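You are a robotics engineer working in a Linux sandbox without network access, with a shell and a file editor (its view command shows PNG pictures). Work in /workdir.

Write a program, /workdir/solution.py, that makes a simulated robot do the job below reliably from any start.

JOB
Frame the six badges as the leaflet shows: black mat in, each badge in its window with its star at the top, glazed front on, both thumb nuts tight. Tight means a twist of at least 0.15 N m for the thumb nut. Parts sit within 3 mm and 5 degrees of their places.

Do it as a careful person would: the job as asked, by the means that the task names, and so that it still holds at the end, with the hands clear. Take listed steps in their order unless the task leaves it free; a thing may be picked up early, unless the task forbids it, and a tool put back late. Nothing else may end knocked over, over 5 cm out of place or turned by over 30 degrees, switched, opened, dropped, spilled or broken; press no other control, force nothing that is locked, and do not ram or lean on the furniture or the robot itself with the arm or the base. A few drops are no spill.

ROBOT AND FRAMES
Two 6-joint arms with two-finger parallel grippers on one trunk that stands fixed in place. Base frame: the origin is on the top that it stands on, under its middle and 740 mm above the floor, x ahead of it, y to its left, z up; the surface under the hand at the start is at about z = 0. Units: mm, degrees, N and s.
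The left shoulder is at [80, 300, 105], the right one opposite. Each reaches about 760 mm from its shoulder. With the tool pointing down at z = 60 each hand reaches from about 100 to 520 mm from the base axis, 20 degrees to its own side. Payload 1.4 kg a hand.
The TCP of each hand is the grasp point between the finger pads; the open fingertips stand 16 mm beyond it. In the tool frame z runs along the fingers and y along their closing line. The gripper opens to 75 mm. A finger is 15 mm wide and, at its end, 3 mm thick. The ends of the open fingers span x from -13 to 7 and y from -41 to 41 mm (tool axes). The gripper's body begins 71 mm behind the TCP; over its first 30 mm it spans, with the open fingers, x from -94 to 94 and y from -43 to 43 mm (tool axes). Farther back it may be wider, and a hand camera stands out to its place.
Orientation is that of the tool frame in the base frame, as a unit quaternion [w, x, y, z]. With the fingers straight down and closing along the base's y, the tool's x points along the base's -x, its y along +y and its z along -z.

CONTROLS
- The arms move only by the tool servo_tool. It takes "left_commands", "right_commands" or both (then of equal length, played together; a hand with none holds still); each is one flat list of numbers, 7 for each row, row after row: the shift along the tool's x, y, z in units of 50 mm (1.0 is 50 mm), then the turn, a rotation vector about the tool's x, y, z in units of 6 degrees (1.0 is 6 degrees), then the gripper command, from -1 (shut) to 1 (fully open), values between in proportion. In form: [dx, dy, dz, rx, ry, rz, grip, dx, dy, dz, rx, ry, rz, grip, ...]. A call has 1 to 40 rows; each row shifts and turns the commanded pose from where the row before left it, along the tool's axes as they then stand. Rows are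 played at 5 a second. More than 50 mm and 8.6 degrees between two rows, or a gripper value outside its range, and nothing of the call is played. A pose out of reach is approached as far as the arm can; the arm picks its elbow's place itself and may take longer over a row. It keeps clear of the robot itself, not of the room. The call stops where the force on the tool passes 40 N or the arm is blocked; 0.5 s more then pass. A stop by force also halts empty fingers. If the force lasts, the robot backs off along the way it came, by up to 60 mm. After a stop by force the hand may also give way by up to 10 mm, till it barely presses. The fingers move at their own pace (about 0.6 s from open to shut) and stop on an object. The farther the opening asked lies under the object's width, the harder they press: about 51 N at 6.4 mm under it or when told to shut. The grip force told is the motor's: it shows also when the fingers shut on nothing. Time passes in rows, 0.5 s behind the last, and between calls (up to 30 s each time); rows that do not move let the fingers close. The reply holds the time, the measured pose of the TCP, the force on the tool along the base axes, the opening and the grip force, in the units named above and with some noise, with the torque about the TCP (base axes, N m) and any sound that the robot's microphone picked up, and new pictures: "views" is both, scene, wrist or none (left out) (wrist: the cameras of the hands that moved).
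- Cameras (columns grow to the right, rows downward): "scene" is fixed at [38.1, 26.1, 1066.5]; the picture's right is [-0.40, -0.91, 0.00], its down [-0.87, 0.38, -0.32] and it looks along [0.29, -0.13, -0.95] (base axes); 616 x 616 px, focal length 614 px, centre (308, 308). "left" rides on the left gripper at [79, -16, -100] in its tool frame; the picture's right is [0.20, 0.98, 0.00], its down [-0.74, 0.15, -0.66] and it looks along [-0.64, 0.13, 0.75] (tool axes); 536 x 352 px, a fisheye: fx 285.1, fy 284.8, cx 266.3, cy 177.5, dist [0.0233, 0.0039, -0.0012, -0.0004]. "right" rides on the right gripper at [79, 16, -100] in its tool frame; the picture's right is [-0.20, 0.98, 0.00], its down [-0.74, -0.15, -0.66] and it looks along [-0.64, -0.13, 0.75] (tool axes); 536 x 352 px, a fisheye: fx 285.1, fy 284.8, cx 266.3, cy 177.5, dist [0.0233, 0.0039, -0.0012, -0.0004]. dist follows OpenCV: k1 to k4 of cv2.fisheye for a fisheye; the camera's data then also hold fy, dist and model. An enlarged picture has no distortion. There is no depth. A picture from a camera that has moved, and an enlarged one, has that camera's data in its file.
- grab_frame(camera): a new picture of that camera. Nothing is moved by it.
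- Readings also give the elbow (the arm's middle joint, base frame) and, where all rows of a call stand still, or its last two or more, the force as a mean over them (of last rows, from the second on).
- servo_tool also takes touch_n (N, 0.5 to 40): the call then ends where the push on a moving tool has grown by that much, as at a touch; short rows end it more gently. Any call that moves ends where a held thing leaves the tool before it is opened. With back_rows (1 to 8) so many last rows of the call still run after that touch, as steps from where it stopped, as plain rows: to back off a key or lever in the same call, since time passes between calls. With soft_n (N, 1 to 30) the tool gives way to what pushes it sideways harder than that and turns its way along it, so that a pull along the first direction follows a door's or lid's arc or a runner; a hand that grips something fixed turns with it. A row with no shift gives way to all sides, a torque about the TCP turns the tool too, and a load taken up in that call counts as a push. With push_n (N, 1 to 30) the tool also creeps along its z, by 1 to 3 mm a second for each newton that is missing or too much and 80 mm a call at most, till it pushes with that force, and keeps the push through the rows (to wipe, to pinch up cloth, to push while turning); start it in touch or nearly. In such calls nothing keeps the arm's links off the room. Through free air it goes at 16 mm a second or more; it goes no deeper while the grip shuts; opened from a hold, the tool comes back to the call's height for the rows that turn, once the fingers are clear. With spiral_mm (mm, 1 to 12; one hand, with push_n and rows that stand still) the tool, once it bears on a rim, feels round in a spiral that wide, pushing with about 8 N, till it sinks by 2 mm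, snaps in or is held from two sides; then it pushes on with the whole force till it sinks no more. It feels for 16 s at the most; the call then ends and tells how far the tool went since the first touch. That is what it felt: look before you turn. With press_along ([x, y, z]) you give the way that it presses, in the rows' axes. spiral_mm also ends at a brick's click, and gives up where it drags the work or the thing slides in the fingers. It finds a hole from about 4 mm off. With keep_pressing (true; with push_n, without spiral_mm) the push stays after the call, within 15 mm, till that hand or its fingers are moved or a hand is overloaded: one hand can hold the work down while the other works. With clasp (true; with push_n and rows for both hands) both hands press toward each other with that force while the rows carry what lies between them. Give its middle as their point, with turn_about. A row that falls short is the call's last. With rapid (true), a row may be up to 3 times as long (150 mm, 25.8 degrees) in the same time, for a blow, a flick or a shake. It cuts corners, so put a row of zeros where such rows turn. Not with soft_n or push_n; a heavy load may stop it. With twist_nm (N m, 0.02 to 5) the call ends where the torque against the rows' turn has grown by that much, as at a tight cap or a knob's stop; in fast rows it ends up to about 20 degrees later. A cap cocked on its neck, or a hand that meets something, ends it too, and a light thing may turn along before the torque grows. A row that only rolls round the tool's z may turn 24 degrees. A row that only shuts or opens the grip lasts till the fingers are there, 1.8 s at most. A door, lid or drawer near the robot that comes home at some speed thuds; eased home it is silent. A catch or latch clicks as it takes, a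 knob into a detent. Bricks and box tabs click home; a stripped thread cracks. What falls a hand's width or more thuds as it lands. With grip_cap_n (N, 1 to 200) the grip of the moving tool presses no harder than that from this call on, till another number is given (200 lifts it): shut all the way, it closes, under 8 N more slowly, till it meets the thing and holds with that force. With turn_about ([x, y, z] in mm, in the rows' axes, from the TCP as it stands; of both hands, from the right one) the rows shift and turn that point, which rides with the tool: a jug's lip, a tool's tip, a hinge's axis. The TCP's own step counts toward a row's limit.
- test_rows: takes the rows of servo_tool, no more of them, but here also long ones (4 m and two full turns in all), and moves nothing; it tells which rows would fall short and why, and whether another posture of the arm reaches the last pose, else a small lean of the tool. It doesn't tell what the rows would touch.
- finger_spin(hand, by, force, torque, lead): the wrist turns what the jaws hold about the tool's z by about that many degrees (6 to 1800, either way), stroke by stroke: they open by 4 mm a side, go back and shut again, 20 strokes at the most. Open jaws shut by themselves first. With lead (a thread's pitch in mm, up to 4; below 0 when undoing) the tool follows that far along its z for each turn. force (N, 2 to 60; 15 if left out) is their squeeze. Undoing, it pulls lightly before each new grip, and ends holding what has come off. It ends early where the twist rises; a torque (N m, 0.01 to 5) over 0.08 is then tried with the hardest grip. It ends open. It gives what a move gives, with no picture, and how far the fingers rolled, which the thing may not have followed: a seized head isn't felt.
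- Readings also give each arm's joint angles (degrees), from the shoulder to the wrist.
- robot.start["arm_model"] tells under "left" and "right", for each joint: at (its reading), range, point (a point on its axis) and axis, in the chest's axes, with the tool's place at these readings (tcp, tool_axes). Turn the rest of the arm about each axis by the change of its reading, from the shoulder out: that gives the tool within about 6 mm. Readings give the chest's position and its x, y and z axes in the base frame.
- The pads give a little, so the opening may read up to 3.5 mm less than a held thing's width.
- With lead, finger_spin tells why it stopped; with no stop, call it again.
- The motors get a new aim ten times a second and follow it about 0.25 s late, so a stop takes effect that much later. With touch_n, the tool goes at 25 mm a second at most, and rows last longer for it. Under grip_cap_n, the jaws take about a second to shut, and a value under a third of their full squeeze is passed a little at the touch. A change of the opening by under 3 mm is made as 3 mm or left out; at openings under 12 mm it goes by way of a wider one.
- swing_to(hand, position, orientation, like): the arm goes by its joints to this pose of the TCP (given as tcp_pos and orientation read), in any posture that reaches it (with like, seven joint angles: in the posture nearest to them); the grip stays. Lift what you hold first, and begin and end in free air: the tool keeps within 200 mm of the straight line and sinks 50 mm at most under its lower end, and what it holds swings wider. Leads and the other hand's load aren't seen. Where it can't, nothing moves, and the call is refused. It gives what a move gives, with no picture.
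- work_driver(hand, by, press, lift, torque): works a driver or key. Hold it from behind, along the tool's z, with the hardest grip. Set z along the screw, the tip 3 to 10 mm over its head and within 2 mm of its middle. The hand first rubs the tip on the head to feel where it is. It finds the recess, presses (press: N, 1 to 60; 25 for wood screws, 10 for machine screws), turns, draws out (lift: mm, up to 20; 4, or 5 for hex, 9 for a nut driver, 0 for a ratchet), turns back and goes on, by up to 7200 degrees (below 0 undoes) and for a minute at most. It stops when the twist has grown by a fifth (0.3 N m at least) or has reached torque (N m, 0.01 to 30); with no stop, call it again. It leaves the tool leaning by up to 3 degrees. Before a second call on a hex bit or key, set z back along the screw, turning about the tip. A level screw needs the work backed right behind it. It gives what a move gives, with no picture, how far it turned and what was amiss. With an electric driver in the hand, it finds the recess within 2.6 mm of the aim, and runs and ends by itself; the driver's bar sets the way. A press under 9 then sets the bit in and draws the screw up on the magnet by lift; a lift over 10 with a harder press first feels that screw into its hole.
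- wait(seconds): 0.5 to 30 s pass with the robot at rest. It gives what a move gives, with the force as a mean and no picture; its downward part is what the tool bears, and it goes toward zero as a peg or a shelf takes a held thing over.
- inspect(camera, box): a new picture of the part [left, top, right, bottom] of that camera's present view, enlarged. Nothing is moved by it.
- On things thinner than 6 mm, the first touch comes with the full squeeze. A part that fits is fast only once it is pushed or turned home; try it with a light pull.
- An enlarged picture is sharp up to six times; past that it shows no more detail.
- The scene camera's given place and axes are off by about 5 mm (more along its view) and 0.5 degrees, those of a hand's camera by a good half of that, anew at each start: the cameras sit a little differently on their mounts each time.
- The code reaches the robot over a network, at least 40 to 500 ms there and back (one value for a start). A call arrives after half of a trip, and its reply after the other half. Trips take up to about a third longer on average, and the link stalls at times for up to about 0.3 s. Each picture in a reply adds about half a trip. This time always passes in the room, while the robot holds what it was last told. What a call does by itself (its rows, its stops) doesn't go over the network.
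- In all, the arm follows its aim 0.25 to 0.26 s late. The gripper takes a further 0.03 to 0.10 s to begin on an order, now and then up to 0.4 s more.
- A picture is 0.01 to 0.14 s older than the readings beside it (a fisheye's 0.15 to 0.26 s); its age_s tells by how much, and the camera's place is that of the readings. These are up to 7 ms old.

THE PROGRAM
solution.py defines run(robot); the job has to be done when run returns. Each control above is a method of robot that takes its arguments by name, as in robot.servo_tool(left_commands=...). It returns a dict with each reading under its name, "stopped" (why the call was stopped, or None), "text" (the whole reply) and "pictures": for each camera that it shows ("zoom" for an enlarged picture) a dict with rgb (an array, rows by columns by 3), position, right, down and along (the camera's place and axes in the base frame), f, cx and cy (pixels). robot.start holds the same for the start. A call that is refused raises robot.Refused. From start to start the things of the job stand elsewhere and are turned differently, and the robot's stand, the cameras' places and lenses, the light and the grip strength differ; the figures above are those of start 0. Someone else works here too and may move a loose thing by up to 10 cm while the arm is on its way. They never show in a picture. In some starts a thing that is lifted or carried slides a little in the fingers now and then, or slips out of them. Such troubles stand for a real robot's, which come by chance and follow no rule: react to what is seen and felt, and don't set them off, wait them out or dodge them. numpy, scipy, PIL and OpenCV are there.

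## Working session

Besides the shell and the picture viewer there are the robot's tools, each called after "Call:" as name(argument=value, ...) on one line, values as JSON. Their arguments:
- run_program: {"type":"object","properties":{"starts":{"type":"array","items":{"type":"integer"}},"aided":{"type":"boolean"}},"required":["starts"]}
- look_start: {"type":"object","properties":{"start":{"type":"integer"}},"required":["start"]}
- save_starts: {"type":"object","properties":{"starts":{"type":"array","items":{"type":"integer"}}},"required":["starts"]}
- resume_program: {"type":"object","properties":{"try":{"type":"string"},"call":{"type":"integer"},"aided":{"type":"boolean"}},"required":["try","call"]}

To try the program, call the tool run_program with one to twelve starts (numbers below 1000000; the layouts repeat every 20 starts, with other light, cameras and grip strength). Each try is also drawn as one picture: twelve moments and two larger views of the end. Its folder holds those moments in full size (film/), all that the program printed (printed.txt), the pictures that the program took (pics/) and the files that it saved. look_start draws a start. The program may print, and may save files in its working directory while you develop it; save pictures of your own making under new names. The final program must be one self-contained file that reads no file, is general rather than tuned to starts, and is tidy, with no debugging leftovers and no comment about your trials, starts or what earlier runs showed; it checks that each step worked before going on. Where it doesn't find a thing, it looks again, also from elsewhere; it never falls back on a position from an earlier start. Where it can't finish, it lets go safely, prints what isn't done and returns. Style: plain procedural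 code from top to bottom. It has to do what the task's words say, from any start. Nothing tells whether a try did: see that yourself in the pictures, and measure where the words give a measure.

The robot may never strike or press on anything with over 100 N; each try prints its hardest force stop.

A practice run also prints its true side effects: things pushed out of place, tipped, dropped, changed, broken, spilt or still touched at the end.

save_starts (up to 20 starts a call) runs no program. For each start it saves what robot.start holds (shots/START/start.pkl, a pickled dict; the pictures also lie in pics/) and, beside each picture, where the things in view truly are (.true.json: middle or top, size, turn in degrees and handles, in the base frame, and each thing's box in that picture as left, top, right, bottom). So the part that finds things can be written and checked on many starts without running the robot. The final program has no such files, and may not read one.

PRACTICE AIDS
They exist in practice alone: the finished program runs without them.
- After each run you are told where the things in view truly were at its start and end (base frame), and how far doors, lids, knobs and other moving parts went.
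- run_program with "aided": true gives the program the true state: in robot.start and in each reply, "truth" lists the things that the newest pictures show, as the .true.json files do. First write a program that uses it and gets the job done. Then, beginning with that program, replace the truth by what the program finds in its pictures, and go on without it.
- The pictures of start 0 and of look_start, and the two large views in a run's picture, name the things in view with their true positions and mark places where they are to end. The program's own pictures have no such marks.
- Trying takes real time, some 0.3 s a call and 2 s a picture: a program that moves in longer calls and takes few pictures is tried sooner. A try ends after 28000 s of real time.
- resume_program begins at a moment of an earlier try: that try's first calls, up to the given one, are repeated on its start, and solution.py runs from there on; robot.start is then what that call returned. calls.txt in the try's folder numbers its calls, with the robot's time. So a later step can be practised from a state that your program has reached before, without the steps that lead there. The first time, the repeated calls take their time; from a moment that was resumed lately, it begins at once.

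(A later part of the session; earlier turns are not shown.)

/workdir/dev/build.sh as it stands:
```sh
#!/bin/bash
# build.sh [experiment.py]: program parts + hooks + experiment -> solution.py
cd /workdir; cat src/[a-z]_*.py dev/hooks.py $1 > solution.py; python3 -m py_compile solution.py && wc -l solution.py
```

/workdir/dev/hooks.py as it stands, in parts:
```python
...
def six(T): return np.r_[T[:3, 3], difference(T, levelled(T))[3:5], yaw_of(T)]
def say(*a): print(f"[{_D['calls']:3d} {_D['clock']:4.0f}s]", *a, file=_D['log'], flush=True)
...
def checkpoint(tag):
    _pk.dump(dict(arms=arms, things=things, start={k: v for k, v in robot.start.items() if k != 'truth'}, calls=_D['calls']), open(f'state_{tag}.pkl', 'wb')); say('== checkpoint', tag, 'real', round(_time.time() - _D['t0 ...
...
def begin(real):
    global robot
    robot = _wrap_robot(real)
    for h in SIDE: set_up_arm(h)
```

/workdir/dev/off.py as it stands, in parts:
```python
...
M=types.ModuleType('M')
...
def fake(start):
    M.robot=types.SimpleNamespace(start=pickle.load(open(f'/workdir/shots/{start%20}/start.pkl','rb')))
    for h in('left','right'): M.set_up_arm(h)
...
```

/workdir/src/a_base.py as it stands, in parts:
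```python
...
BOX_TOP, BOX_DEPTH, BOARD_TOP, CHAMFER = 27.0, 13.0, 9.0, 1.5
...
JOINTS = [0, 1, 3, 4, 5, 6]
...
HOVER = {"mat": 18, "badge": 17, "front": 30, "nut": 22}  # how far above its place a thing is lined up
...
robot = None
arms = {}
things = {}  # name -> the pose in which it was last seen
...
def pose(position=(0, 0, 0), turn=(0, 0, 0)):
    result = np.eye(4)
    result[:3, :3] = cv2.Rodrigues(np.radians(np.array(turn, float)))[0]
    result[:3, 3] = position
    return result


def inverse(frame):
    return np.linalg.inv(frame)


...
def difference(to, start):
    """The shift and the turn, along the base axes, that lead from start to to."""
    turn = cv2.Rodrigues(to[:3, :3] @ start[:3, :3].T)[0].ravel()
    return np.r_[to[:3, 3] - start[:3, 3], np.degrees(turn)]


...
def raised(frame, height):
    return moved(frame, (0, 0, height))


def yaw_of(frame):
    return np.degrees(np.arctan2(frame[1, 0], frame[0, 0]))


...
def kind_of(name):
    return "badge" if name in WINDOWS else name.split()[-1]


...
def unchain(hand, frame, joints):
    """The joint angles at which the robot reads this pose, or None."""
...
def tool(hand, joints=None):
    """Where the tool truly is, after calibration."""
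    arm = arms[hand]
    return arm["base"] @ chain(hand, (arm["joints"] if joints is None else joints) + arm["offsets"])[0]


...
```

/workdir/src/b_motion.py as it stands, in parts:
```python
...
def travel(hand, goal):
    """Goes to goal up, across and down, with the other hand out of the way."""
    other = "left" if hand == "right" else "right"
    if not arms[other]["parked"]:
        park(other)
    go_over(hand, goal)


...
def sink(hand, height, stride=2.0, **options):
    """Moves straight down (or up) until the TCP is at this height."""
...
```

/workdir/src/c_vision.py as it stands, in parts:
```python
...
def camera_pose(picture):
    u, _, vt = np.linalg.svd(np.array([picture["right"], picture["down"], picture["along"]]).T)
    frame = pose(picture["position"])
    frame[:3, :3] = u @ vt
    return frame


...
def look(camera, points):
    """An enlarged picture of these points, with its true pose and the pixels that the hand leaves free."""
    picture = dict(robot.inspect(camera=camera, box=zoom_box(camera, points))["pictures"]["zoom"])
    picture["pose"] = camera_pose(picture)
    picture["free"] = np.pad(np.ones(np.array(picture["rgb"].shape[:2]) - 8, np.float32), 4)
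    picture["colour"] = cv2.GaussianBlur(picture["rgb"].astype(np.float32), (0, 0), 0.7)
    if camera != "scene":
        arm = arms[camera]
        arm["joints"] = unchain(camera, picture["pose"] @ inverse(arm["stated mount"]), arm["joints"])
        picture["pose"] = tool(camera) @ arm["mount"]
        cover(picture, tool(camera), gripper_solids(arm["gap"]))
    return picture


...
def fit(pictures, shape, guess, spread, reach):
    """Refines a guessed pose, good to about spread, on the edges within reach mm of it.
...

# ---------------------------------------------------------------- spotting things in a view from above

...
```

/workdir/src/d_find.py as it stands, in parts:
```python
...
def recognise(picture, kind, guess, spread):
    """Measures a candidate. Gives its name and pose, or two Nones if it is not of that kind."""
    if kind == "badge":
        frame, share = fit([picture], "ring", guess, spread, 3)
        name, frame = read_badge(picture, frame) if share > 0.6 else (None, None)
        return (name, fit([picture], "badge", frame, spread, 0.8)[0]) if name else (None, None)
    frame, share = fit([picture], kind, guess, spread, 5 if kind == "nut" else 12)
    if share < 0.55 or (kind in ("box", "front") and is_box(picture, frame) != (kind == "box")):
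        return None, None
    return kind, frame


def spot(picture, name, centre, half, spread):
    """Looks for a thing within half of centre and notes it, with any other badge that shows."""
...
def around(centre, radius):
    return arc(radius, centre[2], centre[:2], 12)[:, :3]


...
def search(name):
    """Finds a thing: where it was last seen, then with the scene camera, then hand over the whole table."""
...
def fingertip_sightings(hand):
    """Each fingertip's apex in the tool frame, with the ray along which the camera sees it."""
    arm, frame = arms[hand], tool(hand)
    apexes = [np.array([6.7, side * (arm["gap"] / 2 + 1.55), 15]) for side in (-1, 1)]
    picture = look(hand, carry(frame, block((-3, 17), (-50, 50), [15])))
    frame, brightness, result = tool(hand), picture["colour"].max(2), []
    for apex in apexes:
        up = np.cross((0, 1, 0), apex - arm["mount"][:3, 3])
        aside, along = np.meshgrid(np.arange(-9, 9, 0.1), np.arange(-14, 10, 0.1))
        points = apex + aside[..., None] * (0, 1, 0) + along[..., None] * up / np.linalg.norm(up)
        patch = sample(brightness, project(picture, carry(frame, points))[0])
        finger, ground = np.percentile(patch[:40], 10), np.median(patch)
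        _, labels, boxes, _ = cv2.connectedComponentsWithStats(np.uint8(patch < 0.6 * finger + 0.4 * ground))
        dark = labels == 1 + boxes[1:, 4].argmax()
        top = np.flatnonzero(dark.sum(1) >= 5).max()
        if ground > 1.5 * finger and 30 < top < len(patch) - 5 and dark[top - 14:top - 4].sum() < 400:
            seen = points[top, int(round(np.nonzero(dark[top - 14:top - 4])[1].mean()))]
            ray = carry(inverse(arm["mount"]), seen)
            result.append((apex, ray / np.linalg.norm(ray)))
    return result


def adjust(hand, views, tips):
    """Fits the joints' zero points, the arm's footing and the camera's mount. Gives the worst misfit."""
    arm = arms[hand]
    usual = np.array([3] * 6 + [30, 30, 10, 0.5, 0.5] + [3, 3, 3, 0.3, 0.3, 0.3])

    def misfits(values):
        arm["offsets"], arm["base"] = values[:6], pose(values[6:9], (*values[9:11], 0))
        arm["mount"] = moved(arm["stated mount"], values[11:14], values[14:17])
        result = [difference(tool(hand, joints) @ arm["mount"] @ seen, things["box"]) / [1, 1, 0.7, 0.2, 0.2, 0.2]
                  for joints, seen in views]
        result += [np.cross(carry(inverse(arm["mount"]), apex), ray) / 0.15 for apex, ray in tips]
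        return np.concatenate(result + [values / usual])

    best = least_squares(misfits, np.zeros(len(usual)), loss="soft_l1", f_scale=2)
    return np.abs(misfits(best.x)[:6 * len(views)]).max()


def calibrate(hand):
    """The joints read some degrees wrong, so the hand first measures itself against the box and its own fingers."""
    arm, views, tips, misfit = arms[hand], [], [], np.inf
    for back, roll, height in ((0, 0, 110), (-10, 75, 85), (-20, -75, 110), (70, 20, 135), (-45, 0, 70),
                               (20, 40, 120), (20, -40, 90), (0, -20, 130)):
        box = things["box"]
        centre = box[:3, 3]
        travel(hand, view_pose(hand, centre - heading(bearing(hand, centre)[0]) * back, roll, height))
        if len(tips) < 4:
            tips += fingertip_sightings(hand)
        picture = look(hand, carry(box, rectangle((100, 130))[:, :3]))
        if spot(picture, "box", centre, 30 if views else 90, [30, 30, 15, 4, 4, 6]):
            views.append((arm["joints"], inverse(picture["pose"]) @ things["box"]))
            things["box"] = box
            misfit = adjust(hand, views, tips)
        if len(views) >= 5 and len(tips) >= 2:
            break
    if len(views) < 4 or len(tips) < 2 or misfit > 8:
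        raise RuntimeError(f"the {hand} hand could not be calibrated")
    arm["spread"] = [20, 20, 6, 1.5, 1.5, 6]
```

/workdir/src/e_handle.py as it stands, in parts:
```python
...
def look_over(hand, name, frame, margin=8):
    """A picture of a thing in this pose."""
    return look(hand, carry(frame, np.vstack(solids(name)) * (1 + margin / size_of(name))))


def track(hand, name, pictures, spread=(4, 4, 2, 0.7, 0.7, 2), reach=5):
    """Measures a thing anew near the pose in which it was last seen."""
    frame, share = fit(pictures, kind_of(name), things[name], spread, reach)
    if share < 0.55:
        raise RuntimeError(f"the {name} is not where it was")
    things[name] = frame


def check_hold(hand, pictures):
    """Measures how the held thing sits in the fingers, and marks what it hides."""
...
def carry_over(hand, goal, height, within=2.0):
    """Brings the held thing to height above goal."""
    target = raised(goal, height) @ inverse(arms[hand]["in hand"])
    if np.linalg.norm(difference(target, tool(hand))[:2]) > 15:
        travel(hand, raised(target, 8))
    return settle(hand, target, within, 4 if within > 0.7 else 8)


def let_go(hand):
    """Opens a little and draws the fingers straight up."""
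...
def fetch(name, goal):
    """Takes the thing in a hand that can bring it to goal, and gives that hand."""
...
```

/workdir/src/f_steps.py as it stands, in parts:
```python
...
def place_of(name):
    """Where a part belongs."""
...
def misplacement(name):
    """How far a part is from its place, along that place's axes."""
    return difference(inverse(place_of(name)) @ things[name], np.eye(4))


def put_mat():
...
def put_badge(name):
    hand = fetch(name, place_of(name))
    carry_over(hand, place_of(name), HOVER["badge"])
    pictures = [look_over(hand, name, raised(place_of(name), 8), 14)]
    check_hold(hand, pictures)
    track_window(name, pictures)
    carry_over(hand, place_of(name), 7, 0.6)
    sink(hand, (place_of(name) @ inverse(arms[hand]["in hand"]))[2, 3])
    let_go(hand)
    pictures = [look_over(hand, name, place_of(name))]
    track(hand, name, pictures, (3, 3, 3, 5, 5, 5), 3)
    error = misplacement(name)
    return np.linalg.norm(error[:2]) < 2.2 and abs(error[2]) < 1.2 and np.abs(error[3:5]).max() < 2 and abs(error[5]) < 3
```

```bash
cd /workdir/dev && cat > /workdir/tmp/q.py <<'E'
import sys; sys.path.insert(0,'/workdir/dev')
from off import *
import glob
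def rp(reply,hand):
    w,*v=reply[hand+'_orientation']; s=max(np.linalg.norm(v),1e-9)
    return pose(reply[hand+'_tcp_pos'],np.array(v)/s*np.degrees(2*np.arctan2(s,w)))
for s in (0,3,6,12):
    fake(s)
    for h in('left','right'):
        print(s,h,'rest vs reading',difference(arms[h]['rest'],rp(M.robot.start,h)), 'mount',arms[h]['mount'][:3,3])
for run in sorted(glob.glob('/workdir/runs/00[6-9]*')):
    if not os.path.exists(run+'/log.pkl'): continue
    fake(int(run.split('start')[1])); print(run)
    L=pickle.load(open(run+'/log.pkl','rb'))
    for e in L[:8]:
        h=e['cam']
        if h=='scene': continue
        T=camera_pose(e['pic'])@inverse(arms[h]['mount']); R=rp(e['read'],h)
        print('  ',e['name'],h,'dist' in e['pic'],difference(inverse(R)@T,np.eye(4)))
E
python3 /workdir/tmp/q.py; cat lib0.py | head -60
```

```text
0 left rest vs reading [ 0.2   0.   -0.1   0.01 -0.03 -0.04] mount [  77.76  -16.73 -100.  ]
0 right rest vs reading [ 0.2   0.1   0.   -0.09  0.08 -0.01] mount [  79.82   17.51 -100.8 ]
3 left rest vs reading [ 0.1   0.1  -0.1  -0.01 -0.06  0.08] mount [  77.95  -17.09 -100.24]
3 right rest vs reading [ 0.    0.1  -0.2   0.09  0.06 -0.03] mount [  78.43   17.22 -101.08]
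6 left rest vs reading [ 0.    0.   -0.2   0.01 -0.03 -0.08] mount [ 78.55 -17.17 -99.94]
6 right rest vs reading [-0.1  -0.2   0.1  -0.   -0.01 -0.02] mount [  78.18   17.22 -100.72]
12 left rest vs reading [ 0.    0.   -0.1   0.01 -0.03  0.03] mount [  79.27  -15.5  -100.  ]
12 right rest vs reading [ 0.    0.   -0.1   0.06 -0.03 -0.07] mount [  78.99   15.62 -101.03]
/workdir/runs/006_start0
   right0 right False [ 0.42 -1.38  0.12  0.07  0.01  0.53]
   right1 right False [-3.5  -0.3  -0.29  0.07 -0.18 -0.55]
   right2 right False [-0.08 -0.26 -0.2   0.07  0.08  0.14]
   right3 right False [-0.97  0.28 -0.38 -0.06  0.06 -0.3 ]
   right4 right False [-2.82 -0.63 -0.66  0.1  -0.13 -0.14]
   right5 right False [ 0.54 -0.7  -0.06 -0.02  0.07  0.17]
   right6 right False [-1.88  0.14 -0.34 -0.03 -0.03 -0.21]
   right7 right False [ 0.02 -1.54 -0.15  0.2  -0.03  0.45]
/workdir/runs/006_start10
   right0 right False [ 0.2   1.28 -0.43 -0.05 -0.13  0.05]
   right1 right False [ 0.77 -0.59 -0.16  0.01  0.09 -0.1 ]
   right2 right False [-0.13  0.71  0.07 -0.09 -0.02  0.04]
   right3 right False [ 0.36 -0.44  0.02 -0.    0.05 -0.13]
   right4 right False [ 1.71 -0.45  0.03  0.06  0.08 -0.03]
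   right5 right False [ 0.1   0.83 -0.39  0.07 -0.03  0.07]
   right6 right False [ 0.76 -0.42 -0.02 -0.02  0.   -0.08]
   right7 right False [ 0.02  1.05  0.06 -0.07 -0.08  0.06]
/workdir/runs/006_start6
   right0 right False [ 0.75  0.46 -0.1  -0.03 -0.05  0.22]
   right1 right False [-0.69 -1.16 -0.16  0.06  0.03 -0.08]
   right2 right False [ 0.36  0.32  0.16  0.1  -0.01  0.2 ]
   right3 right False [-0.5  -0.46  0.47  0.06  0.09 -0.22]
   right4 right False [-0.12 -1.86  0.22 -0.02  0.05 -0.2 ]
   right5 right False [ 0.72 -0.15 -0.29 -0.09  0.06  0.18]
   right6 right False [-0.64 -1.22  0.54 -0.02  0.02 -0.11]
   right7 right False [ 0.68  0.36 -0.11  0.02 -0.02  0.23]
/workdir/runs/008_start0
   side_shut left False [1.14 1.24 0.   0.27 0.17 0.02]
   own_shut right False [-0.14 -0.19 -0.12  0.01 -0.02 -0.06]
   front_shut left False [ 1.12  1.28  0.01  0.12  0.16 -0.03]
   right_g1 right False [ 0.24 -0.64 -0.26  0.03  0.05  0.04]
   right_g0.2 right False [ 0.19 -0.59 -0.33  0.03  0.07  0.03]
   right_g-0.4 right False [ 0.29 -0.68 -0.23 -0.04  0.11  0.01]
   left_g1 left False [-0.14  0.79  0.3   0.    0.09 -0.02]
   left_g0.2 left False [ 0.04  0.55  0.47  0.02  0.07 -0.1 ]
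/workdir/runs/008_start6
   side_shut left False [-0.85  0.71  0.52  0.06 -0.04  0.02]
   own_shut right False [-0.32  0.28 -0.27  0.07  0.08  0.07]
   front_shut left False [-0.81  0.68  0.48  0.01  0.07 -0.05]
   right_g1 right False [ 0.21 -0.18 -0.13 -0.08 -0.01 -0.03]
   right_g0.2 right False [ 0.1  -0.13 -0.11 -0.02  0.02 -0.04]
   right_g-0.4 right False [ 0.21 -0.21 -0.11 -0.09  0.05 -0.05]
   left_g1 left False [-0.51  0.18 -0.24  0.07 -0.08 -0.08]
   left_g0.2 left False [-0.57  0.08 -0.04 -0.07  0.01  0.02]
import numpy as np, pickle, time
from scipy.spatial.transform import Rotation as Rot
from PIL import Image
DOWN=np.diag([-1.,1,-1])
S={}
LOG=[]
def rd(r,h):
    q=r[h+'_orientation']
    return np.array(r[h+'_tcp_pos'],float), Rot.from_quat([q[1],q[2],q[3],q[0]]).as_matrix()
def rz(d): return Rot.from_euler('z',d,degrees=True).as_matrix()
def ori(yaw=0,tilt=0): return rz(yaw)@Rot.from_euler('y',-tilt,degrees=True).as_matrix()@DOWN
def init(robot):
    S['robot']=robot; S['r']=robot.start
    for h in('left','right'):
        S[h]=dict(zip('pR',rd(robot.start,h))); S[h]['g']=1.0
def show(tag,h,r=None):
    r=r or S['r']
    p,R=rd(r,h)
    print(f"{tag:14s} t={r['clock']:.1f} p={np.round(p,1)} dp={np.round(p-S[h]['p'],1)} dr={np.round(np.degrees(Rot.from_matrix(R@S[h]['R'].T).as_rotvec()),1)} F={r[h+'_ft_force']} j={r[h+'_joint angles']} gap={r[h+'_finger_gap']} {r['stopped'] or ''}")
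def rows_to(h,p,R,g,step=25,rstep=6,n=None):
    a=S[h]
    rv=Rot.from_matrix(a['R'].T@R).as_rotvec()
    n=n or max(1,int(np.ceil(max(np.linalg.norm(p-a['p'])/step,np.degrees(np.linalg.norm(rv))/rstep))))
    d=(p-a['p'])/n; dR=Rot.from_rotvec(rv/n).as_matrix()
    rows=[]
    for i in range(n):
        rows.append(list(a['R'].T@d/50)+list(np.degrees(rv/n)/6)+[g])
        a['p']=a['p']+d; a['R']=a['R']@dR
    a['g']=g
    return rows
def play(h,rows,**k):
    for i in range(0,len(rows),40):
        r=S['robot'].servo_tool(**{h+'_commands':[float(x) for w in rows[i:i+40] for x in w]},**k)
    S['r']=r
    return r
def move(h,p=None,R=None,g=None,step=25,pad=1,**k):
    a=S[h]
    p=a['p'] if p is None else np.array(p,float); R=a['R'] if R is None else R; g=a['g'] if g is None else g
    return play(h,rows_to(h,p,R,g,step)+[[0]*6+[g]]*pad,**k)
def snap(name,cam,box=None):
    if box is None:
        r=S['robot'].grab_frame(camera=cam); p=r['pictures'][cam]
    else:
        r=S['robot'].inspect(camera=cam,box=box); p=r['pictures']['zoom']
    Image.fromarray(p['rgb']).save(name+'.png')
    LOG.append(dict(name=name,cam=cam,box=box,pic={k:v for k,v in p.items() if k!='rgb'},read={k:v for k,v in S['r'].items() if k not in('pictures','text')}))
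    pickle.dump(LOG,open('log.pkl','wb'))
    return p
def zoom_at(name,X,half,cam='scene'):
    p=robot_pic(cam)
    c=(np.array(X,float)-p['position'])@np.array([p['right'],p['down'],p['along']]).T
    if 'dist' in p:
        r=np.hypot(c[0],c[1]); th=np.arctan2(r,c[2]); u=p['f']*th*(1+.0233*th*th)*c[:2]/r+[p['cx'],p['cy']]
    else: u=p['f']*c[:2]/c[2]+[p['cx'],p['cy']]
    return snap(name,cam,[int(u[0]-half),int(u[1]-half),int(u[0]+half),int(u[1]+half)])
def robot_pic(cam):
    p0=S['robot'].start['pictures'][cam]
    if cam=='scene': return p0
    t0,R0=rd(S['robot'].start,cam); t,R=rd(S['r'],cam); D=R@R0.T
    p=dict(p0); p['position']=t+D@(p0['position']-t0)
```

```bash
cd /workdir/dev && cat > /workdir/tmp/q.py <<'E'
import sys; sys.path.insert(0,'/workdir/dev')
from off import *
import glob
def rp(reply,hand):
    w,*v=reply[hand+'_orientation']; s=max(np.linalg.norm(v),1e-9)
    return pose(reply[hand+'_tcp_pos'],np.array(v)/s*np.degrees(2*np.arctan2(s,w)))
for run in sorted(glob.glob('/workdir/runs/00[68]*')):
    if not os.path.exists(run+'/log.pkl'): continue
    fake(int(run.split('start')[1])); print(run)
    L=pickle.load(open(run+'/log.pkl','rb'))
    for e in L[:10]:
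        h=e['cam']
        if h=='scene': continue
        T=camera_pose(e['pic'])@inverse(arms[h]['mount']); R=rp(e['read'],h); q=np.array(e['read'][h+'_joint angles'])[JOINTS]
        print('  ',e['name'].ljust(12),q,'read-q',unchain(h,R,q)-q,'pic-q',unchain(h,T,q)-q)
print(L[0]['pic'],L[0]['read'])
E
python3 /workdir/tmp/q.py
```

```text
/workdir/runs/006_start0
   right0       [36.7 22.8 83.6 75.6 89.2 95.2] read-q [ 0.01  0.04 -0.03 -0.04  0.05 -0.09] pic-q [ 0.09 -0.3   0.46 -0.12  0.03  0.52]
   right1       [56.9 25.4 71.7 71.5 88.8 -6.4] read-q [-0.04 -0.13  0.24 -0.18  0.   -0.01] pic-q [ 0.05  0.54 -0.96  0.16  0.07 -0.46]
   right2       [41.9 23.8 78.6 73.5 97.8 63.9] read-q [ 0.08 -0.13  0.2  -0.13 -0.01  0.12] pic-q [ 0.03 -0.1   0.12  0.02 -0.05  0.23]
   right3       [44.3 33.6 59.5 75.4 94.4 19.2] read-q [ 0.02 -0.12  0.29 -0.14  0.01  0.04] pic-q [ 0.02  0.25 -0.44  0.25 -0.06 -0.26]
   right4       [ 54.8  37.9  59.   81.   90.9 -42.6] read-q [ 0.05  0.03 -0.03  0.01  0.02 -0.1 ] pic-q [ 0.25  0.58 -1.12  0.38  0.01 -0.05]
   right5       [38.5 23.3 84.8 73.9 91.2 80.3] read-q [ 0.06 -0.03 -0.01  0.01 -0.03  0.01] pic-q [ 0.09 -0.25  0.29 -0.08 -0.11  0.2 ]
   right6       [51.4 30.3 63.8 74.3 90.4 -1.7] read-q [ 0.04 -0.11  0.18 -0.15  0.07 -0.04] pic-q [ 0.07  0.39 -0.73  0.25  0.05 -0.21]
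   right7       [ 40.   30.5  68.5  79.7 100.8  92.2] read-q [ 0.09 -0.1   0.1  -0.09  0.01  0.11] pic-q [ 0.11 -0.37  0.49  0.    0.03  0.62]
   right8       [45.1 30.4 67.7 73.3 96.  25.3] read-q [-0.02 -0.04 -0.04  0.08 -0.06  0.03] pic-q [ 0.01  0.11 -0.35  0.18 -0.06 -0.26]
   right9       [ 52.8  26.4  77.2  67.4  82.3 -35.9] read-q [ 0.   -0.02  0.07 -0.1  -0.02  0.05] pic-q [ 0.19  0.42 -0.75  0.15 -0.02 -0.06]
/workdir/runs/006_start10
   right0       [36.8 23.  83.4 75.8 89.  95.1] read-q [-0.12 -0.06  0.11 -0.13 -0.07 -0.02] pic-q [-0.04  0.19 -0.35  0.04  0.06  0.1 ]
   right1       [56.9 25.3 71.7 71.5 88.4 -6.5] read-q [-0.06 -0.02  0.11 -0.09  0.03 -0.04] pic-q [-0.13 -0.1   0.23 -0.04  0.04 -0.22]
   right2       [41.7 23.3 79.5 72.8 97.5 63.8] read-q [ 0.    0.02 -0.1   0.11 -0.02  0.06] pic-q [ 0.02  0.09 -0.19  0.04 -0.04  0.1 ]
   right3       [44.3 33.9 58.8 75.5 94.8 19.3] read-q [ 0.03 -0.02  0.05 -0.01 -0.04  0.02] pic-q [-0.01 -0.1   0.2  -0.03 -0.06 -0.14]
   right4       [ 55.   37.7  59.   80.5  91.4 -42.7] read-q [-0.01  0.08 -0.15  0.14 -0.07 -0.13] pic-q [-0.16 -0.2   0.33 -0.06  0.02 -0.32]
   right5       [38.8 22.8 85.2 73.7 91.6 80.7] read-q [-0.08 -0.08  0.14 -0.16 -0.01 -0.02] pic-q [-0.03  0.15 -0.27  0.09  0.03  0.11]
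   right6       [51.6 29.9 64.2 74.  90.6 -1.5] read-q [-0.09  0.02 -0.06  0.07 -0.   -0.08] pic-q [-0.15 -0.19  0.28 -0.06 -0.04 -0.22]
   right7       [ 40.   30.4  68.5  79.6 100.8  92.5] read-q [-0.09  0.04 -0.09  0.07 -0.04 -0.01] pic-q [-0.06  0.24 -0.39  0.12  0.04  0.07]
   right8       [45.2 30.2 68.4 73.1 96.2 25.3] read-q [-0.09  0.02  0.09 -0.11 -0.05 -0.05] pic-q [-0.1  -0.06  0.22 -0.15 -0.02 -0.12]
   right9       [ 52.9  26.1  77.7  67.1  82.4 -36.1] read-q [-0.03 -0.05  0.07 -0.05 -0.   -0.01] pic-q [-0.17 -0.14  0.25 -0.01 -0.01 -0.25]
/workdir/runs/006_start6
   right0       [36.7 22.9 83.6 75.6 88.9 95.2] read-q [ 0.01 -0.06  0.   -0.04 -0.02 -0.04] pic-q [ 0.15 -0.   -0.11 -0.01  0.03  0.31]
   right1       [57.  24.9 72.2 71.4 89.1 -6.5] read-q [ 0.02  0.01  0.13 -0.13 -0.04 -0.09] pic-q [-0.1   0.24 -0.27  0.07 -0.01 -0.29]
   right2       [41.7 23.8 78.9 73.5 97.5 63.8] read-q [-0.02 -0.1   0.06 -0.08 -0.1  -0.06] pic-q [ 0.06 -0.   -0.03  0.02 -0.04  0.23]
   right3       [44.5 33.4 59.5 75.2 94.8 19.3] read-q [-0.   -0.05  0.05 -0.05 -0.05  0.07] pic-q [-0.06  0.21 -0.27  0.13 -0.04 -0.19]
   right4       [ 54.9  37.5  58.5  80.6  91.1 -42.7] read-q [-0.04 -0.01  0.05  0.   -0.05  0.07] pic-q [-0.18  0.44 -0.63  0.3  -0.03 -0.28]
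   right5       [38.6 23.  85.1 73.7 91.3 80.3] read-q [-0.04  0.1  -0.04  0.    0.06  0.02] pic-q [ 0.04 -0.07  0.14 -0.09 -0.01  0.27]
   right6       [51.5 30.  63.9 74.2 90.4 -1.9] read-q [ 0.06  0.   -0.11  0.07  0.06 -0.03] pic-q [-0.1   0.22 -0.36  0.12  0.01 -0.3 ]
   right7       [ 40.   29.5  68.4  79.9 100.7  92.2] read-q [-0.02  0.   -0.01 -0.04 -0.01 -0.06] pic-q [ 0.09  0.09 -0.14  0.05  0.02  0.28]
   right8       [45.1 29.8 67.7 73.  96.3 25.5] read-q [-0.04  0.04 -0.09  0.05 -0.02 -0.17] pic-q [-0.06  0.01 -0.04  0.   -0.07 -0.45]
   right9       [ 53.   26.1  77.7  67.   82.7 -35.9] read-q [-0.03  0.06 -0.06  0.08 -0.05  0.03] pic-q [-0.1   0.39 -0.48  0.07 -0.01 -0.26]
/workdir/runs/008_start0
   side_shut    [ 25.6  -0.4 106.5  53.8  55.5 -56.8] read-q [ 0.08 -0.11  0.2  -0.29  0.06  0.2 ] pic-q [-0.16  0.38 -0.23  0.19 -0.02 -0.32]
   own_shut     [42.8 34.7 64.  81.4 89.1 42. ] read-q [ 0.    0.05 -0.01 -0.02  0.01  0.11] pic-q [-0.02  0.05 -0.05  0.01  0.03  0.04]
   front_shut   [ 25.7  -0.4 106.6  53.7  55.5 -56.8] read-q [-0.    0.05 -0.04 -0.02 -0.04  0.  ] pic-q [-0.22  0.43 -0.34  0.27 -0.05 -0.34]
   right_g1     [45.9 35.5 68.1 76.1 89.3 69.7] read-q [ 0.02 -0.02  0.02 -0.04 -0.05 -0.02] pic-q [ 0.   -0.16  0.2  -0.03 -0.09  0.01]
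   right_g0.2   [45.9 35.5 68.2 76.  89.2 69.7] read-q [ 0.06 -0.06  0.02 -0.    0.05  0.02] pic-q [ 0.03 -0.17  0.14  0.04 -0.01  0.03]
   right_g-0.4  [45.9 35.5 68.2 76.  89.2 69.7] read-q [ 0.1   0.01 -0.05  0.09  0.11  0.06] pic-q [ 0.06 -0.19  0.24  0.01 -0.01  0.04]
   left_g1      [49.2 30.7 76.4 73.8 89.  18.6] read-q [-0.01 -0.08  0.06 -0.03  0.01 -0.03] pic-q [-0.14 -0.02  0.06 -0.   -0.02 -0.14]
   left_g0.2    [49.2 30.7 76.1 73.8 89.  18.6] read-q [ 0.05 -0.01  0.01  0.    0.04 -0.1 ] pic-q [-0.05  0.01  0.11 -0.05  0.   -0.11]
   left_g-0.4   [49.2 30.8 76.  73.8 89.1 18.6] read-q [ 0.02 -0.03 -0.01  0.04 -0.06  0.01] pic-q [-0.06 -0.09  0.17 -0.09 -0.1  -0.11]
/workdir/runs/008_start6
   side_shut    [ 25.7  -0.4 107.   54.   56.  -56.7] read-q [-0.01 -0.    0.03  0.    0.08 -0.02] pic-q [ 0.06  0.24 -0.23 -0.01  0.04  0.03]
   own_shut     [42.6 35.4 62.8 81.4 88.8 41.9] read-q [ 0.04 -0.28  0.35 -0.26  0.03 -0.05] pic-q [ 0.03 -0.03 -0.1   0.05  0.03  0.01]
   front_shut   [ 25.8  -0.4 107.   54.   56.  -56.7] read-q [-0.12  0.04 -0.01 -0.04 -0.08 -0.16] pic-q [ 0.01  0.29 -0.3  -0.03  0.02  0.01]
   right_g1     [46.4 35.8 68.5 76.  89.2 64.8] read-q [-0.01  0.11 -0.15  0.17 -0.02  0.  ] pic-q [-0.01 -0.04  0.05  0.03 -0.05 -0.02]
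   right_g0.2   [46.4 35.8 68.5 76.1 89.2 64.7] read-q [-0.    0.02  0.04 -0.03 -0.02  0.11] pic-q [-0.01 -0.03  0.09 -0.04 -0.05  0.07]
   right_g-0.4  [46.4 35.8 68.6 76.1 89.2 64.8] read-q [ 0.03  0.1  -0.18  0.09  0.04  0.05] pic-q [ 0.02 -0.03  0.02 -0.03 -0.04 -0.02]
   left_g1      [49.3 30.1 77.1 73.6 89.  18.7] read-q [-0.    0.12 -0.16  0.1   0.01 -0.04] pic-q [-0.08  0.12 -0.23  0.07 -0.03 -0.03]
   left_g0.2    [49.2 30.2 76.8 73.6 88.9 18.7] read-q [-0.03 -0.04  0.15 -0.08 -0.01 -0.02] pic-q [-0.04  0.12 -0.09  0.04  0.05 -0.06]
   left_g-0.4   [49.3 30.3 76.7 73.6 89.1 18.7] read-q [ 0.01  0.06 -0.12  0.06 -0.05  0.  ] pic-q [-0.03  0.11 -0.15  0.04  0.01 -0.04]
{'position': array([306.4, 225.6, 158.7]), 'right': array([ 0.97,  0.18, -0.14]), 'down': array([ 0.17, -0.17,  0.97]), 'along': array([ 0.15, -0.97, -0.19]), 'f': 1999.5, 'cx': 366.9, 'cy': 375.4, 'age_s': 0.196} {'stopped': None, 'clock': 11.1, 'left_tcp_pos': [325.4, 103.3, 129.1], 'left_orientation': [0.232, 0.658, 0.677, -0.234], 'left_ft_force': [-2.3, 0.9, -0.3], 'left_mean force': [-2.45, 1.41, -0.7], 'left_torque': [0.09, 0.09, 0.02], 'left_finger_gap': 74.9, 'left_gripper_force': 0.0, 'left_joint angles': [25.7, -0.4, 0.0, 107.0, 54.0, 56.0, -56.7], 'left_elbow': [76.1, 292.0, 369.2], 'right_tcp_pos': [326.6, -9.9, 105.1], 'right_orientation': [-0.003, -0.007, 1.0, 0.011], 'right_ft_force': [-5.2, -5.6, -2.1], 'right_mean force': [-4.83, -4.7, -2.44], 'right_torque': [0.08, 0.01, 0.06], 'right_finger_gap': 0.0, 'right_gripper_force': 37.9, 'right_joint angles': [42.6, 35.4, 0.0, 62.8, 81.4, 88.8, 41.9], 'right_elbow': [186.8, -183.1, 319.9], "right joints allow a turn about the tool's z of": [70.0, -40.0], 'chest position': [-0.0, 0.0, 105.0], 'chest axes': [[1.0, 0.0, 0.0], [0.0, 1.0, 0.0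], [0.0, 0.0, 1.0]]}
```

```bash
cd /workdir && ls shots/0 shots/0/pics; python3 - <<'E'
import json
d=json.load(open('/workdir/shots/0/pics/000_scene.true.json'))
for t in (d if isinstance(d,list) else d.get('things',d)): print(str(t)[:260])
E
```

```text
shots/0:
pics
start.pkl

shots/0/pics:
000_left.json
000_left.png
000_left.true.json
000_right.json
000_right.png
000_right.true.json
000_scene.json
000_scene.png
000_scene.true.json
{'name': 'window mat', 'centre': [459.0, -252.0, 21.0], 'size': [188.0, 128.0, 3.0], 'yaw': -90.0, 'tilt': 0, 'foot_top_z': [19.0, 22.0], 'box': [289, 192, 407, 280]}
{'name': 'glazed front', 'centre': [439.0, 268.0, 27.0], 'size': [230.0, 170.0, 15.0], 'yaw': -90.0, 'tilt': 0, 'foot_top_z': [19.0, 34.0], 'box': [19, 283, 164, 424]}
{'name': 'red souvenir badge', 'centre': [275.0, -252.0, 20.0], 'size': [44.0, 44.0, 8.0], 'yaw': -55.0, 'tilt': 0, 'foot_top_z': [16.0, 24.0], 'box': [381, 305, 406, 330]}
{'name': 'yellow souvenir badge', 'centre': [345.0, -322.0, 20.0], 'size': [44.0, 44.0, 8.0], 'yaw': -140.0, 'tilt': 0, 'foot_top_z': [16.0, 24.0], 'box': [398, 258, 423, 281]}
{'name': 'green souvenir badge', 'centre': [275.0, -182.0, 20.0], 'size': [44.0, 44.0, 8.0], 'yaw': -70.0, 'tilt': 0, 'foot_top_z': [16.0, 24.0], 'box': [346, 321, 371, 345]}
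{'name': 'blue souvenir badge', 'centre': [345.0, -182.0, 20.0], 'size': [44.0, 44.0, 8.0], 'yaw': -115.0, 'tilt': 0, 'foot_top_z': [16.0, 24.0], 'box': [329, 287, 354, 311]}
{'name': 'purple souvenir badge', 'centre': [275.0, -322.0, 20.0], 'size': [44.0, 44.0, 8.0], 'yaw': -30.0, 'tilt': 0, 'foot_top_z': [16.0, 24.0], 'box': [416, 290, 441, 314]}
{'name': 'orange souvenir badge', 'centre': [345.0, -252.0, 20.0], 'size': [44.0, 44.0, 8.0], 'yaw': -130.0, 'tilt': 0, 'foot_top_z': [16.0, 24.0], 'box': [364, 272, 388, 296]}
{'name': 'thumb nut', 'centre': [292.0, 225.0, 16.0], 'size': [24.0, 23.0, 14.0], 'yaw': -90.0, 'tilt': 0, 'foot_top_z': [9.0, 23.0], 'box': [129, 412, 144, 427]}
{'name': 'thumb nut', 'centre': [292.0, 305.0, 16.0], 'size': [24.0, 23.0, 14.0], 'yaw': -90.0, 'tilt': 0, 'foot_top_z': [9.0, 23.0], 'box': [83, 431, 99, 446]}
{'name': 'badge frame work board', 'centre': [387.0, 10.0, 10.0], 'size': [760.0, 300.0, 19.0], 'yaw': -90.0, 'tilt': 0, 'foot_top_z': [0.0, 19.0], 'box': [33, 195, 460, 482]}
{'name': 'shadow box', 'centre': [342.0, 10.0, 30.0], 'size': [230.0, 170.0, 41.0], 'yaw': -90.0, 'tilt': 0, 'foot_top_z': [9.0, 50.0], 'box': [164, 275, 323, 414]}
{'name': 'badge frame leaflet', 'centre': [647.0, 21.0, 133.0], 'size': [420.0, 193.0, 265.0], 'yaw': -89.0, 'tilt': 0, 'foot_top_z': [0.0, 265.0], 'box': [0, 51, 299, 293]}
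```

```bash
cd /workdir && python3 - <<'E'
import re
def sub(f,a,b):
    s=open(f).read(); assert a in s,(f,a); open(f,'w').write(s.replace(a,b))
sub('src/c_vision.py','''        arm["joints"] = unchain(camera, picture["pose"] @ inverse(arm["stated mount"]), arm["joints"])
''','')
sub('src/c_vision.py','''# ---------------------------------------------------------------- spotting things''','''def measure(pictures, shape, guess, spread, reach):
    """As fit, but searches farther afield if few edges agree."""
    best = fit(pictures, shape, guess, spread, reach)
    if best[1] < 0.85:
        wide = fit(pictures, shape, guess, 2 * np.array(spread), 2.2 * reach)
        best = wide if wide[1] > best[1] + 0.05 else best
    return best


# ---------------------------------------------------------------- spotting things''')
sub('src/d_find.py','''    frame, share = fit([picture], kind, guess, spread, 5 if kind == "nut" else 12)
    if share < 0.55 or''','''    frame, share = (fit if kind == "nut" else measure)([picture], kind, guess, spread, 5 if kind == "nut" else 12)
    if share < 0.6 or''')
sub('src/d_find.py','''    frame, brightness, result = tool(hand), picture["colour"].max(2), []''','''    brightness, result = picture["colour"].max(2), []''')
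sub('src/d_find.py','''Gives the worst misfit."""''','''Gives each view's misfit."""''')
sub('src/d_find.py','''    best = least_squares(misfits, np.zeros(len(usual)), loss="soft_l1", f_scale=2)
    return np.abs(misfits(best.x)[:6 * len(views)]).max()''','''    best = least_squares(misfits, np.zeros(len(usual)), loss="soft_l1", f_scale=2)
    return np.abs(misfits(best.x)[:6 * len(views)]).reshape(-1, 6).max(1)''')
sub('src/d_find.py','''    arm, views, tips, misfit = arms[hand], [], [], np.inf''','''    arm, views, tips = arms[hand], [], []''')
sub('src/d_find.py','''            misfit = adjust(hand, views, tips)
        if len(views) >= 5 and len(tips) >= 2:
            break
    if len(views) < 4 or len(tips) < 2 or misfit > 8:''','''            misfits = adjust(hand, views, tips)
            if len(views) >= 4 and misfits.max() > 5:
                del views[misfits.argmax()]
                adjust(hand, views, tips)
        if len(views) >= 5 and len(tips) >= 2:
            break
    if len(views) < 4 or len(tips) < 2:''')
sub('src/e_handle.py','''    frame, share = fit(pictures, kind_of(name), things[name], spread, reach)
    if share < 0.55:
        raise RuntimeError(f"the {name} is not where it was")
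    things[name] = frame''','''    frame, share = measure(pictures, kind_of(name), things[name], spread, reach)
    if share > 0.65:
        things[name] = frame
    elif not spot(pictures[0], name, things[name][:3, 3], 25, [20, 20, 6, *spread[3:5], 6]):
        raise RuntimeError(f"the {name} is not where it was")''')
s=open('src/f_steps.py').read()
s=s.replace('''    pictures = [look_over(hand, name, place_of(name))]
    track(hand, name, pictures, (3, 3, 3, 5, 5, 5), 3)''','''    pictures = [look_over(hand, name, place_of(name))]
    things[name] = place_of(name)
    track(hand, name, pictures, (3, 3, 3, 5, 5, 5), 3)''')
open('src/f_steps.py','w').write(s)
E
cat > dev/x3.py <<'E'
def snap(hand, centre, r):
    return look(hand, around(np.array(centre, float), r))
def x_front():
    hand = fetch("front", place_of("front"))
    checkpoint('held')
    for height in (HOVER["front"] + 8, HOVER["front"]):
        carry_over(hand, place_of("front"), height)
        pictures = [look_over(hand, "box", raised(things["box"], 20))]
        check_hold(hand, pictures)
        track(hand, "box", pictures)
    checkpoint('hover')
    carry_over(hand, place_of("front"), 27, 0.5)
    z = (place_of("front") @ inverse(arms[hand]["in hand"]))[2, 3]
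    sink(hand, z + 15, 1.5)
    pictures = [look_over(hand, "box", raised(things["box"], 20))]
    check_hold(hand, pictures); track(hand, "box", pictures); e = misplacement('front')
    if e[2] > 20 or np.abs(e[3:5]).max() > 2: return False
    sink(hand, z - 1, 2)
    let_go(hand)
    travel(hand, raised(tool(hand), 45))
    things['front'] = place_of('front')
    track(hand, "front", [look_over(hand, "front", things["front"])], (4, 4, 5, 3, 3, 2), 8)
    misplacement('front')
    return True
def run(real):
    begin(real)
    search('box'); things['box']=pose(np.r_[things['box'][:2,3],BOX_TOP],(0,0,yaw_of(things['box'])))
    for h in('right','left'):
        calibrate(h); a=arms[h]; say(h,a['offsets'],six(a['base']),difference(a['mount'],a['stated mount']))
    checkpoint('cal')
    S=int(_os.getcwd().split('start')[-1])
    try:
        if S in (3,12):
            say('MAT',put_mat()); checkpoint('mat')
            for n in ('green','yellow'):
                say('BADGE',n,put_badge(n)); checkpoint(n)
        else:
            say('FRONT',x_front()); checkpoint('front')
    except Exception: print(_tb.format_exc()[-600:])
E
dev/build.sh dev/x3.py
```

```text
1146 solution.py
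```

Call:
run_program(starts=[0,3,12,1])

```text
start 0: the program ran to its end; ended at 131 s after 48 calls; force stops 0; side effects: frame lid is still touched; picture: runs/011_start0/film.png
truly, at the start (base frame, mm): window mat middle [459.0, -252.0, 21.0], turned -90.0 degrees; glazed front middle [439.0, 268.0, 27.0], turned -90.0 degrees; red souvenir badge middle [275.0, -252.0, 20.0], turned -55.0 degrees; yellow souvenir badge middle [345.0, -322.0, 20.0], turned -140.0 degrees; green souvenir badge middle [275.0, -182.0, 20.0], turned -70.0 degrees; blue souvenir badge middle [345.0, -182.0, 20.0], turned -115.0 degrees; purple souvenir badge middle [275.0, -322.0, 20.0], turned -30.0 degrees; orange souvenir badge middle [345.0, -252.0, 20.0], turned -130.0 degrees; thumb nut middle [292.0, 225.0, 16.0], turned -90.0 degrees; thumb nut middle [292.0, 305.0, 16.0], turned -90.0 degrees; badge frame work board middle [387.0, 10.0, 10.0], turned -90.0 degrees; shadow box middle [342.0, 10.0, 30.0], turned -90.0 degrees; badge frame leaflet middle [647.0, 21.0, 133.0], turned -89.0 degrees
truly, at the end (base frame, mm): window mat middle [459.0, -252.0, 21.0], turned -90.0 degrees; glazed front middle [344.0, 11.0, 56.0], turned -91.0 degrees; red souvenir badge middle [275.0, -252.0, 20.0], turned -55.0 degrees; yellow souvenir badge middle [345.0, -322.0, 20.0], turned -140.0 degrees; green souvenir badge middle [275.0, -182.0, 20.0], turned -70.0 degrees; blue souvenir badge middle [345.0, -182.0, 20.0], turned -115.0 degrees; purple souvenir badge middle [275.0, -322.0, 20.0], turned -30.0 degrees; orange souvenir badge middle [345.0, -252.0, 20.0], turned -130.0 degrees; thumb nut middle [292.0, 225.0, 16.0], turned -90.0 degrees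; thumb nut middle [292.0, 305.0, 16.0], turned -90.0 degrees; shadow box middle [342.0, 10.0, 30.0], turned -90.0 degrees; badge frame work board middle [387.0, 10.0, 10.0], turned -90.0 degrees; badge frame leaflet middle [647.0, 21.0, 133.0], turned -89.0 degrees

start 3: the program ran to its end; ended at 153 s after 68 calls; force stops 0; side effects: none; picture: runs/011_start3/film.png
truly, at the start (base frame, mm): window mat middle [459.0, -102.0, 21.0], turned -90.0 degrees; glazed front middle [439.0, 418.0, 27.0], turned -90.0 degrees; red souvenir badge middle [275.0, -102.0, 20.0], turned -55.0 degrees; yellow souvenir badge middle [345.0, -172.0, 20.0], turned -140.0 degrees; green souvenir badge middle [275.0, -32.0, 20.0], turned -70.0 degrees; blue souvenir badge middle [345.0, -32.0, 20.0], turned -115.0 degrees; purple souvenir badge middle [275.0, -172.0, 20.0], turned -30.0 degrees; orange souvenir badge middle [345.0, -102.0, 20.0], turned -130.0 degrees; thumb nut middle [292.0, 375.0, 16.0], turned -90.0 degrees; thumb nut middle [292.0, 455.0, 16.0], turned -90.0 degrees; badge frame work board middle [387.0, 160.0, 10.0], turned -90.0 degrees; shadow box middle [342.0, 160.0, 30.0], turned -90.0 degrees; badge frame leaflet middle [644.0, 150.0, 133.0], turned -91.0 degrees
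truly, at the end (base frame, mm): window mat middle [463.0, -101.0, 21.0], turned -90.0 degrees; glazed front middle [439.0, 418.0, 27.0], turned -90.0 degrees; red souvenir badge middle [275.0, -102.0, 20.0], turned -55.0 degrees; yellow souvenir badge middle [345.0, -172.0, 20.0], turned -140.0 degrees; green souvenir badge middle [275.0, -32.0, 20.0], turned -70.0 degrees; blue souvenir badge middle [345.0, -32.0, 20.0], turned -115.0 degrees; purple souvenir badge middle [275.0, -172.0, 20.0], turned -30.0 degrees; orange souvenir badge middle [345.0, -102.0, 20.0], turned -130.0 degrees; thumb nut middle [292.0, 375.0, 16.0], turned -90.0 degrees; thumb nut middle [292.0, 455.0, 16.0], turned -90.0 degrees; shadow box middle [342.0, 160.0, 30.0], turned -90.0 degrees; badge frame work board middle [387.0, 160.0, 10.0], turned -90.0 degrees; badge frame leaflet middle [644.0, 150.0, 133.0], turned -91.0 degrees
 968, in fetch
    if choice and pick_up(choice[0], name, choice[1]):
                  ~~~~~~~^^^^^^^^^^^^^^^^^^^^^^^^^^^^
  File "solution.py", line 1078, in g
    try: r = f(*a, **k)
             ~^^^^^^^^^
  File "solution.py", line 917, in pick_up
    expect_free(sink(hand, goal[2, 3] + 14, 4))
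    ~~~~~~~~~~~^^^^^^^^^^^^^^^^^^^^^^^^^^^^^^^^
  File "solution.py", line 273, in expect_free
    raise RuntimeError(f"a move was stopped: {reply['stopped']}")
RuntimeError: a move was stopped: stopped in row 4 (right hand): the held thing left the tool; the commanded pose is now the measured one

start 12: the program ran to its end; ended at 291 s after 129 calls; force stops 0; side effects: none; picture: runs/011_start12/film.png
truly, at the start (base frame, mm): window mat middle [459.0, -202.0, 21.0], turned -90.0 degrees; glazed front middle [439.0, 318.0, 27.0], turned -90.0 degrees; red souvenir badge middle [275.0, -202.0, 20.0], turned -55.0 degrees; yellow souvenir badge middle [345.0, -272.0, 20.0], turned -140.0 degrees; green souvenir badge middle [275.0, -132.0, 20.0], turned -70.0 degrees; blue souvenir badge middle [345.0, -132.0, 20.0], turned -115.0 degrees; purple souvenir badge middle [275.0, -272.0, 20.0], turned -30.0 degrees; orange souvenir badge middle [345.0, -202.0, 20.0], turned -130.0 degrees; thumb nut middle [292.0, 275.0, 16.0], turned -90.0 degrees; thumb nut middle [292.0, 355.0, 16.0], turned -90.0 degrees; badge frame work board middle [387.0, 60.0, 10.0], turned -90.0 degrees; shadow box middle [342.0, 60.0, 30.0], turned -90.0 degrees; badge frame leaflet middle [642.0, 60.0, 133.0], turned -90.0 degrees
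truly, at the end (base frame, mm): window mat middle [342.0, 59.0, 17.0], turned -90.0 degrees; glazed front middle [439.0, 318.0, 27.0], turned -90.0 degrees; red souvenir badge middle [275.0, -202.0, 20.0], turned -55.0 degrees; yellow souvenir badge middle [373.0, 60.0, 19.0], turned -90.0 degrees; green souvenir badge middle [372.0, -2.0, 19.0], turned -90.0 degrees; blue souvenir badge middle [345.0, -132.0, 20.0], turned -115.0 degrees; purple souvenir badge middle [275.0, -272.0, 20.0], turned -30.0 degrees; orange souvenir badge middle [345.0, -202.0, 20.0], turned -130.0 degrees; thumb nut middle [292.0, 275.0, 16.0], turned -90.0 degrees; thumb nut middle [292.0, 355.0, 16.0], turned -90.0 degrees; shadow box middle [342.0, 60.0, 30.0], turned -90.0 degrees; badge frame work board middle [387.0, 60.0, 10.0], turned -90.0 degrees; badge frame leaflet middle [642.0, 60.0, 133.0], turned -90.0 degrees; lanyard peg middle [180.0, 777.0, 32.0], turned -90.0 degrees; lanyard peg middle [130.0, 777.0, 32.0], turned -90.0 degrees; drying block middle [155.0, 802.0, 8.0], turned -90.0 degrees

start 1: the program ran to its end; ended at 103 s after 39 calls; force stops 0; side effects: none; picture: runs/011_start1/film.png
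truly, at the start (base frame, mm): window mat middle [409.0, -252.0, 21.0], turned -90.0 degrees; glazed front middle [389.0, 268.0, 27.0], turned -90.0 degrees; red souvenir badge middle [225.0, -252.0, 20.0], turned -55.0 degrees; yellow souvenir badge middle [295.0, -322.0, 20.0], turned -140.0 degrees; green souvenir badge middle [225.0, -182.0, 20.0], turned -70.0 degrees; blue souvenir badge middle [295.0, -182.0, 20.0], turned -115.0 degrees; purple souvenir badge middle [225.0, -322.0, 20.0], turned -30.0 degrees; orange souvenir badge middle [295.0, -252.0, 20.0], turned -130.0 degrees; thumb nut middle [242.0, 225.0, 16.0], turned -90.0 degrees; thumb nut middle [242.0, 305.0, 16.0], turned -90.0 degrees; badge frame work board middle [337.0, 10.0, 10.0], turned -90.0 degrees; shadow box middle [292.0, 10.0, 30.0], turned -90.0 degrees; badge frame leaflet middle [597.0, 37.0, 133.0], turned -91.0 degrees
truly, at the end (base frame, mm): window mat middle [409.0, -252.0, 21.0], turned -90.0 degrees; glazed front middle [389.0, 269.0, 27.0], turned -90.0 degrees; red souvenir badge middle [225.0, -252.0, 20.0], turned -55.0 degrees; yellow souvenir badge middle [295.0, -322.0, 20.0], turned -140.0 degrees; green souvenir badge middle [225.0, -182.0, 20.0], turned -70.0 degrees; blue souvenir badge middle [295.0, -182.0, 20.0], turned -115.0 degrees; purple souvenir badge middle [225.0, -322.0, 20.0], turned -30.0 degrees; orange souvenir badge middle [295.0, -252.0, 20.0], turned -130.0 degrees; thumb nut middle [242.0, 225.0, 16.0], turned -90.0 degrees; thumb nut middle [242.0, 305.0, 16.0], turned -90.0 degrees; shadow box middle [292.0, 10.0, 30.0], turned -90.0 degrees; badge frame work board middle [337.0, 10.0, 10.0], turned -90.0 degrees; badge frame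 leaflet middle [597.0, 37.0, 133.0], turned -91.0 degrees
e 968, in fetch
    if choice and pick_up(choice[0], name, choice[1]):
                  ~~~~~~~^^^^^^^^^^^^^^^^^^^^^^^^^^^^
  File "solution.py", line 1078, in g
    try: r = f(*a, **k)
             ~^^^^^^^^^
  File "solution.py", line 917, in pick_up
    expect_free(sink(hand, goal[2, 3] + 14, 4))
    ~~~~~~~~~~~^^^^^^^^^^^^^^^^^^^^^^^^^^^^^^^^
  File "solution.py", line 273, in expect_free
    raise RuntimeError(f"a move was stopped: {reply['stopped']}")
RuntimeError: a move was stopped: stopped in row 4 (left hand): the held thing left the tool; the commanded pose is now the measured one
```

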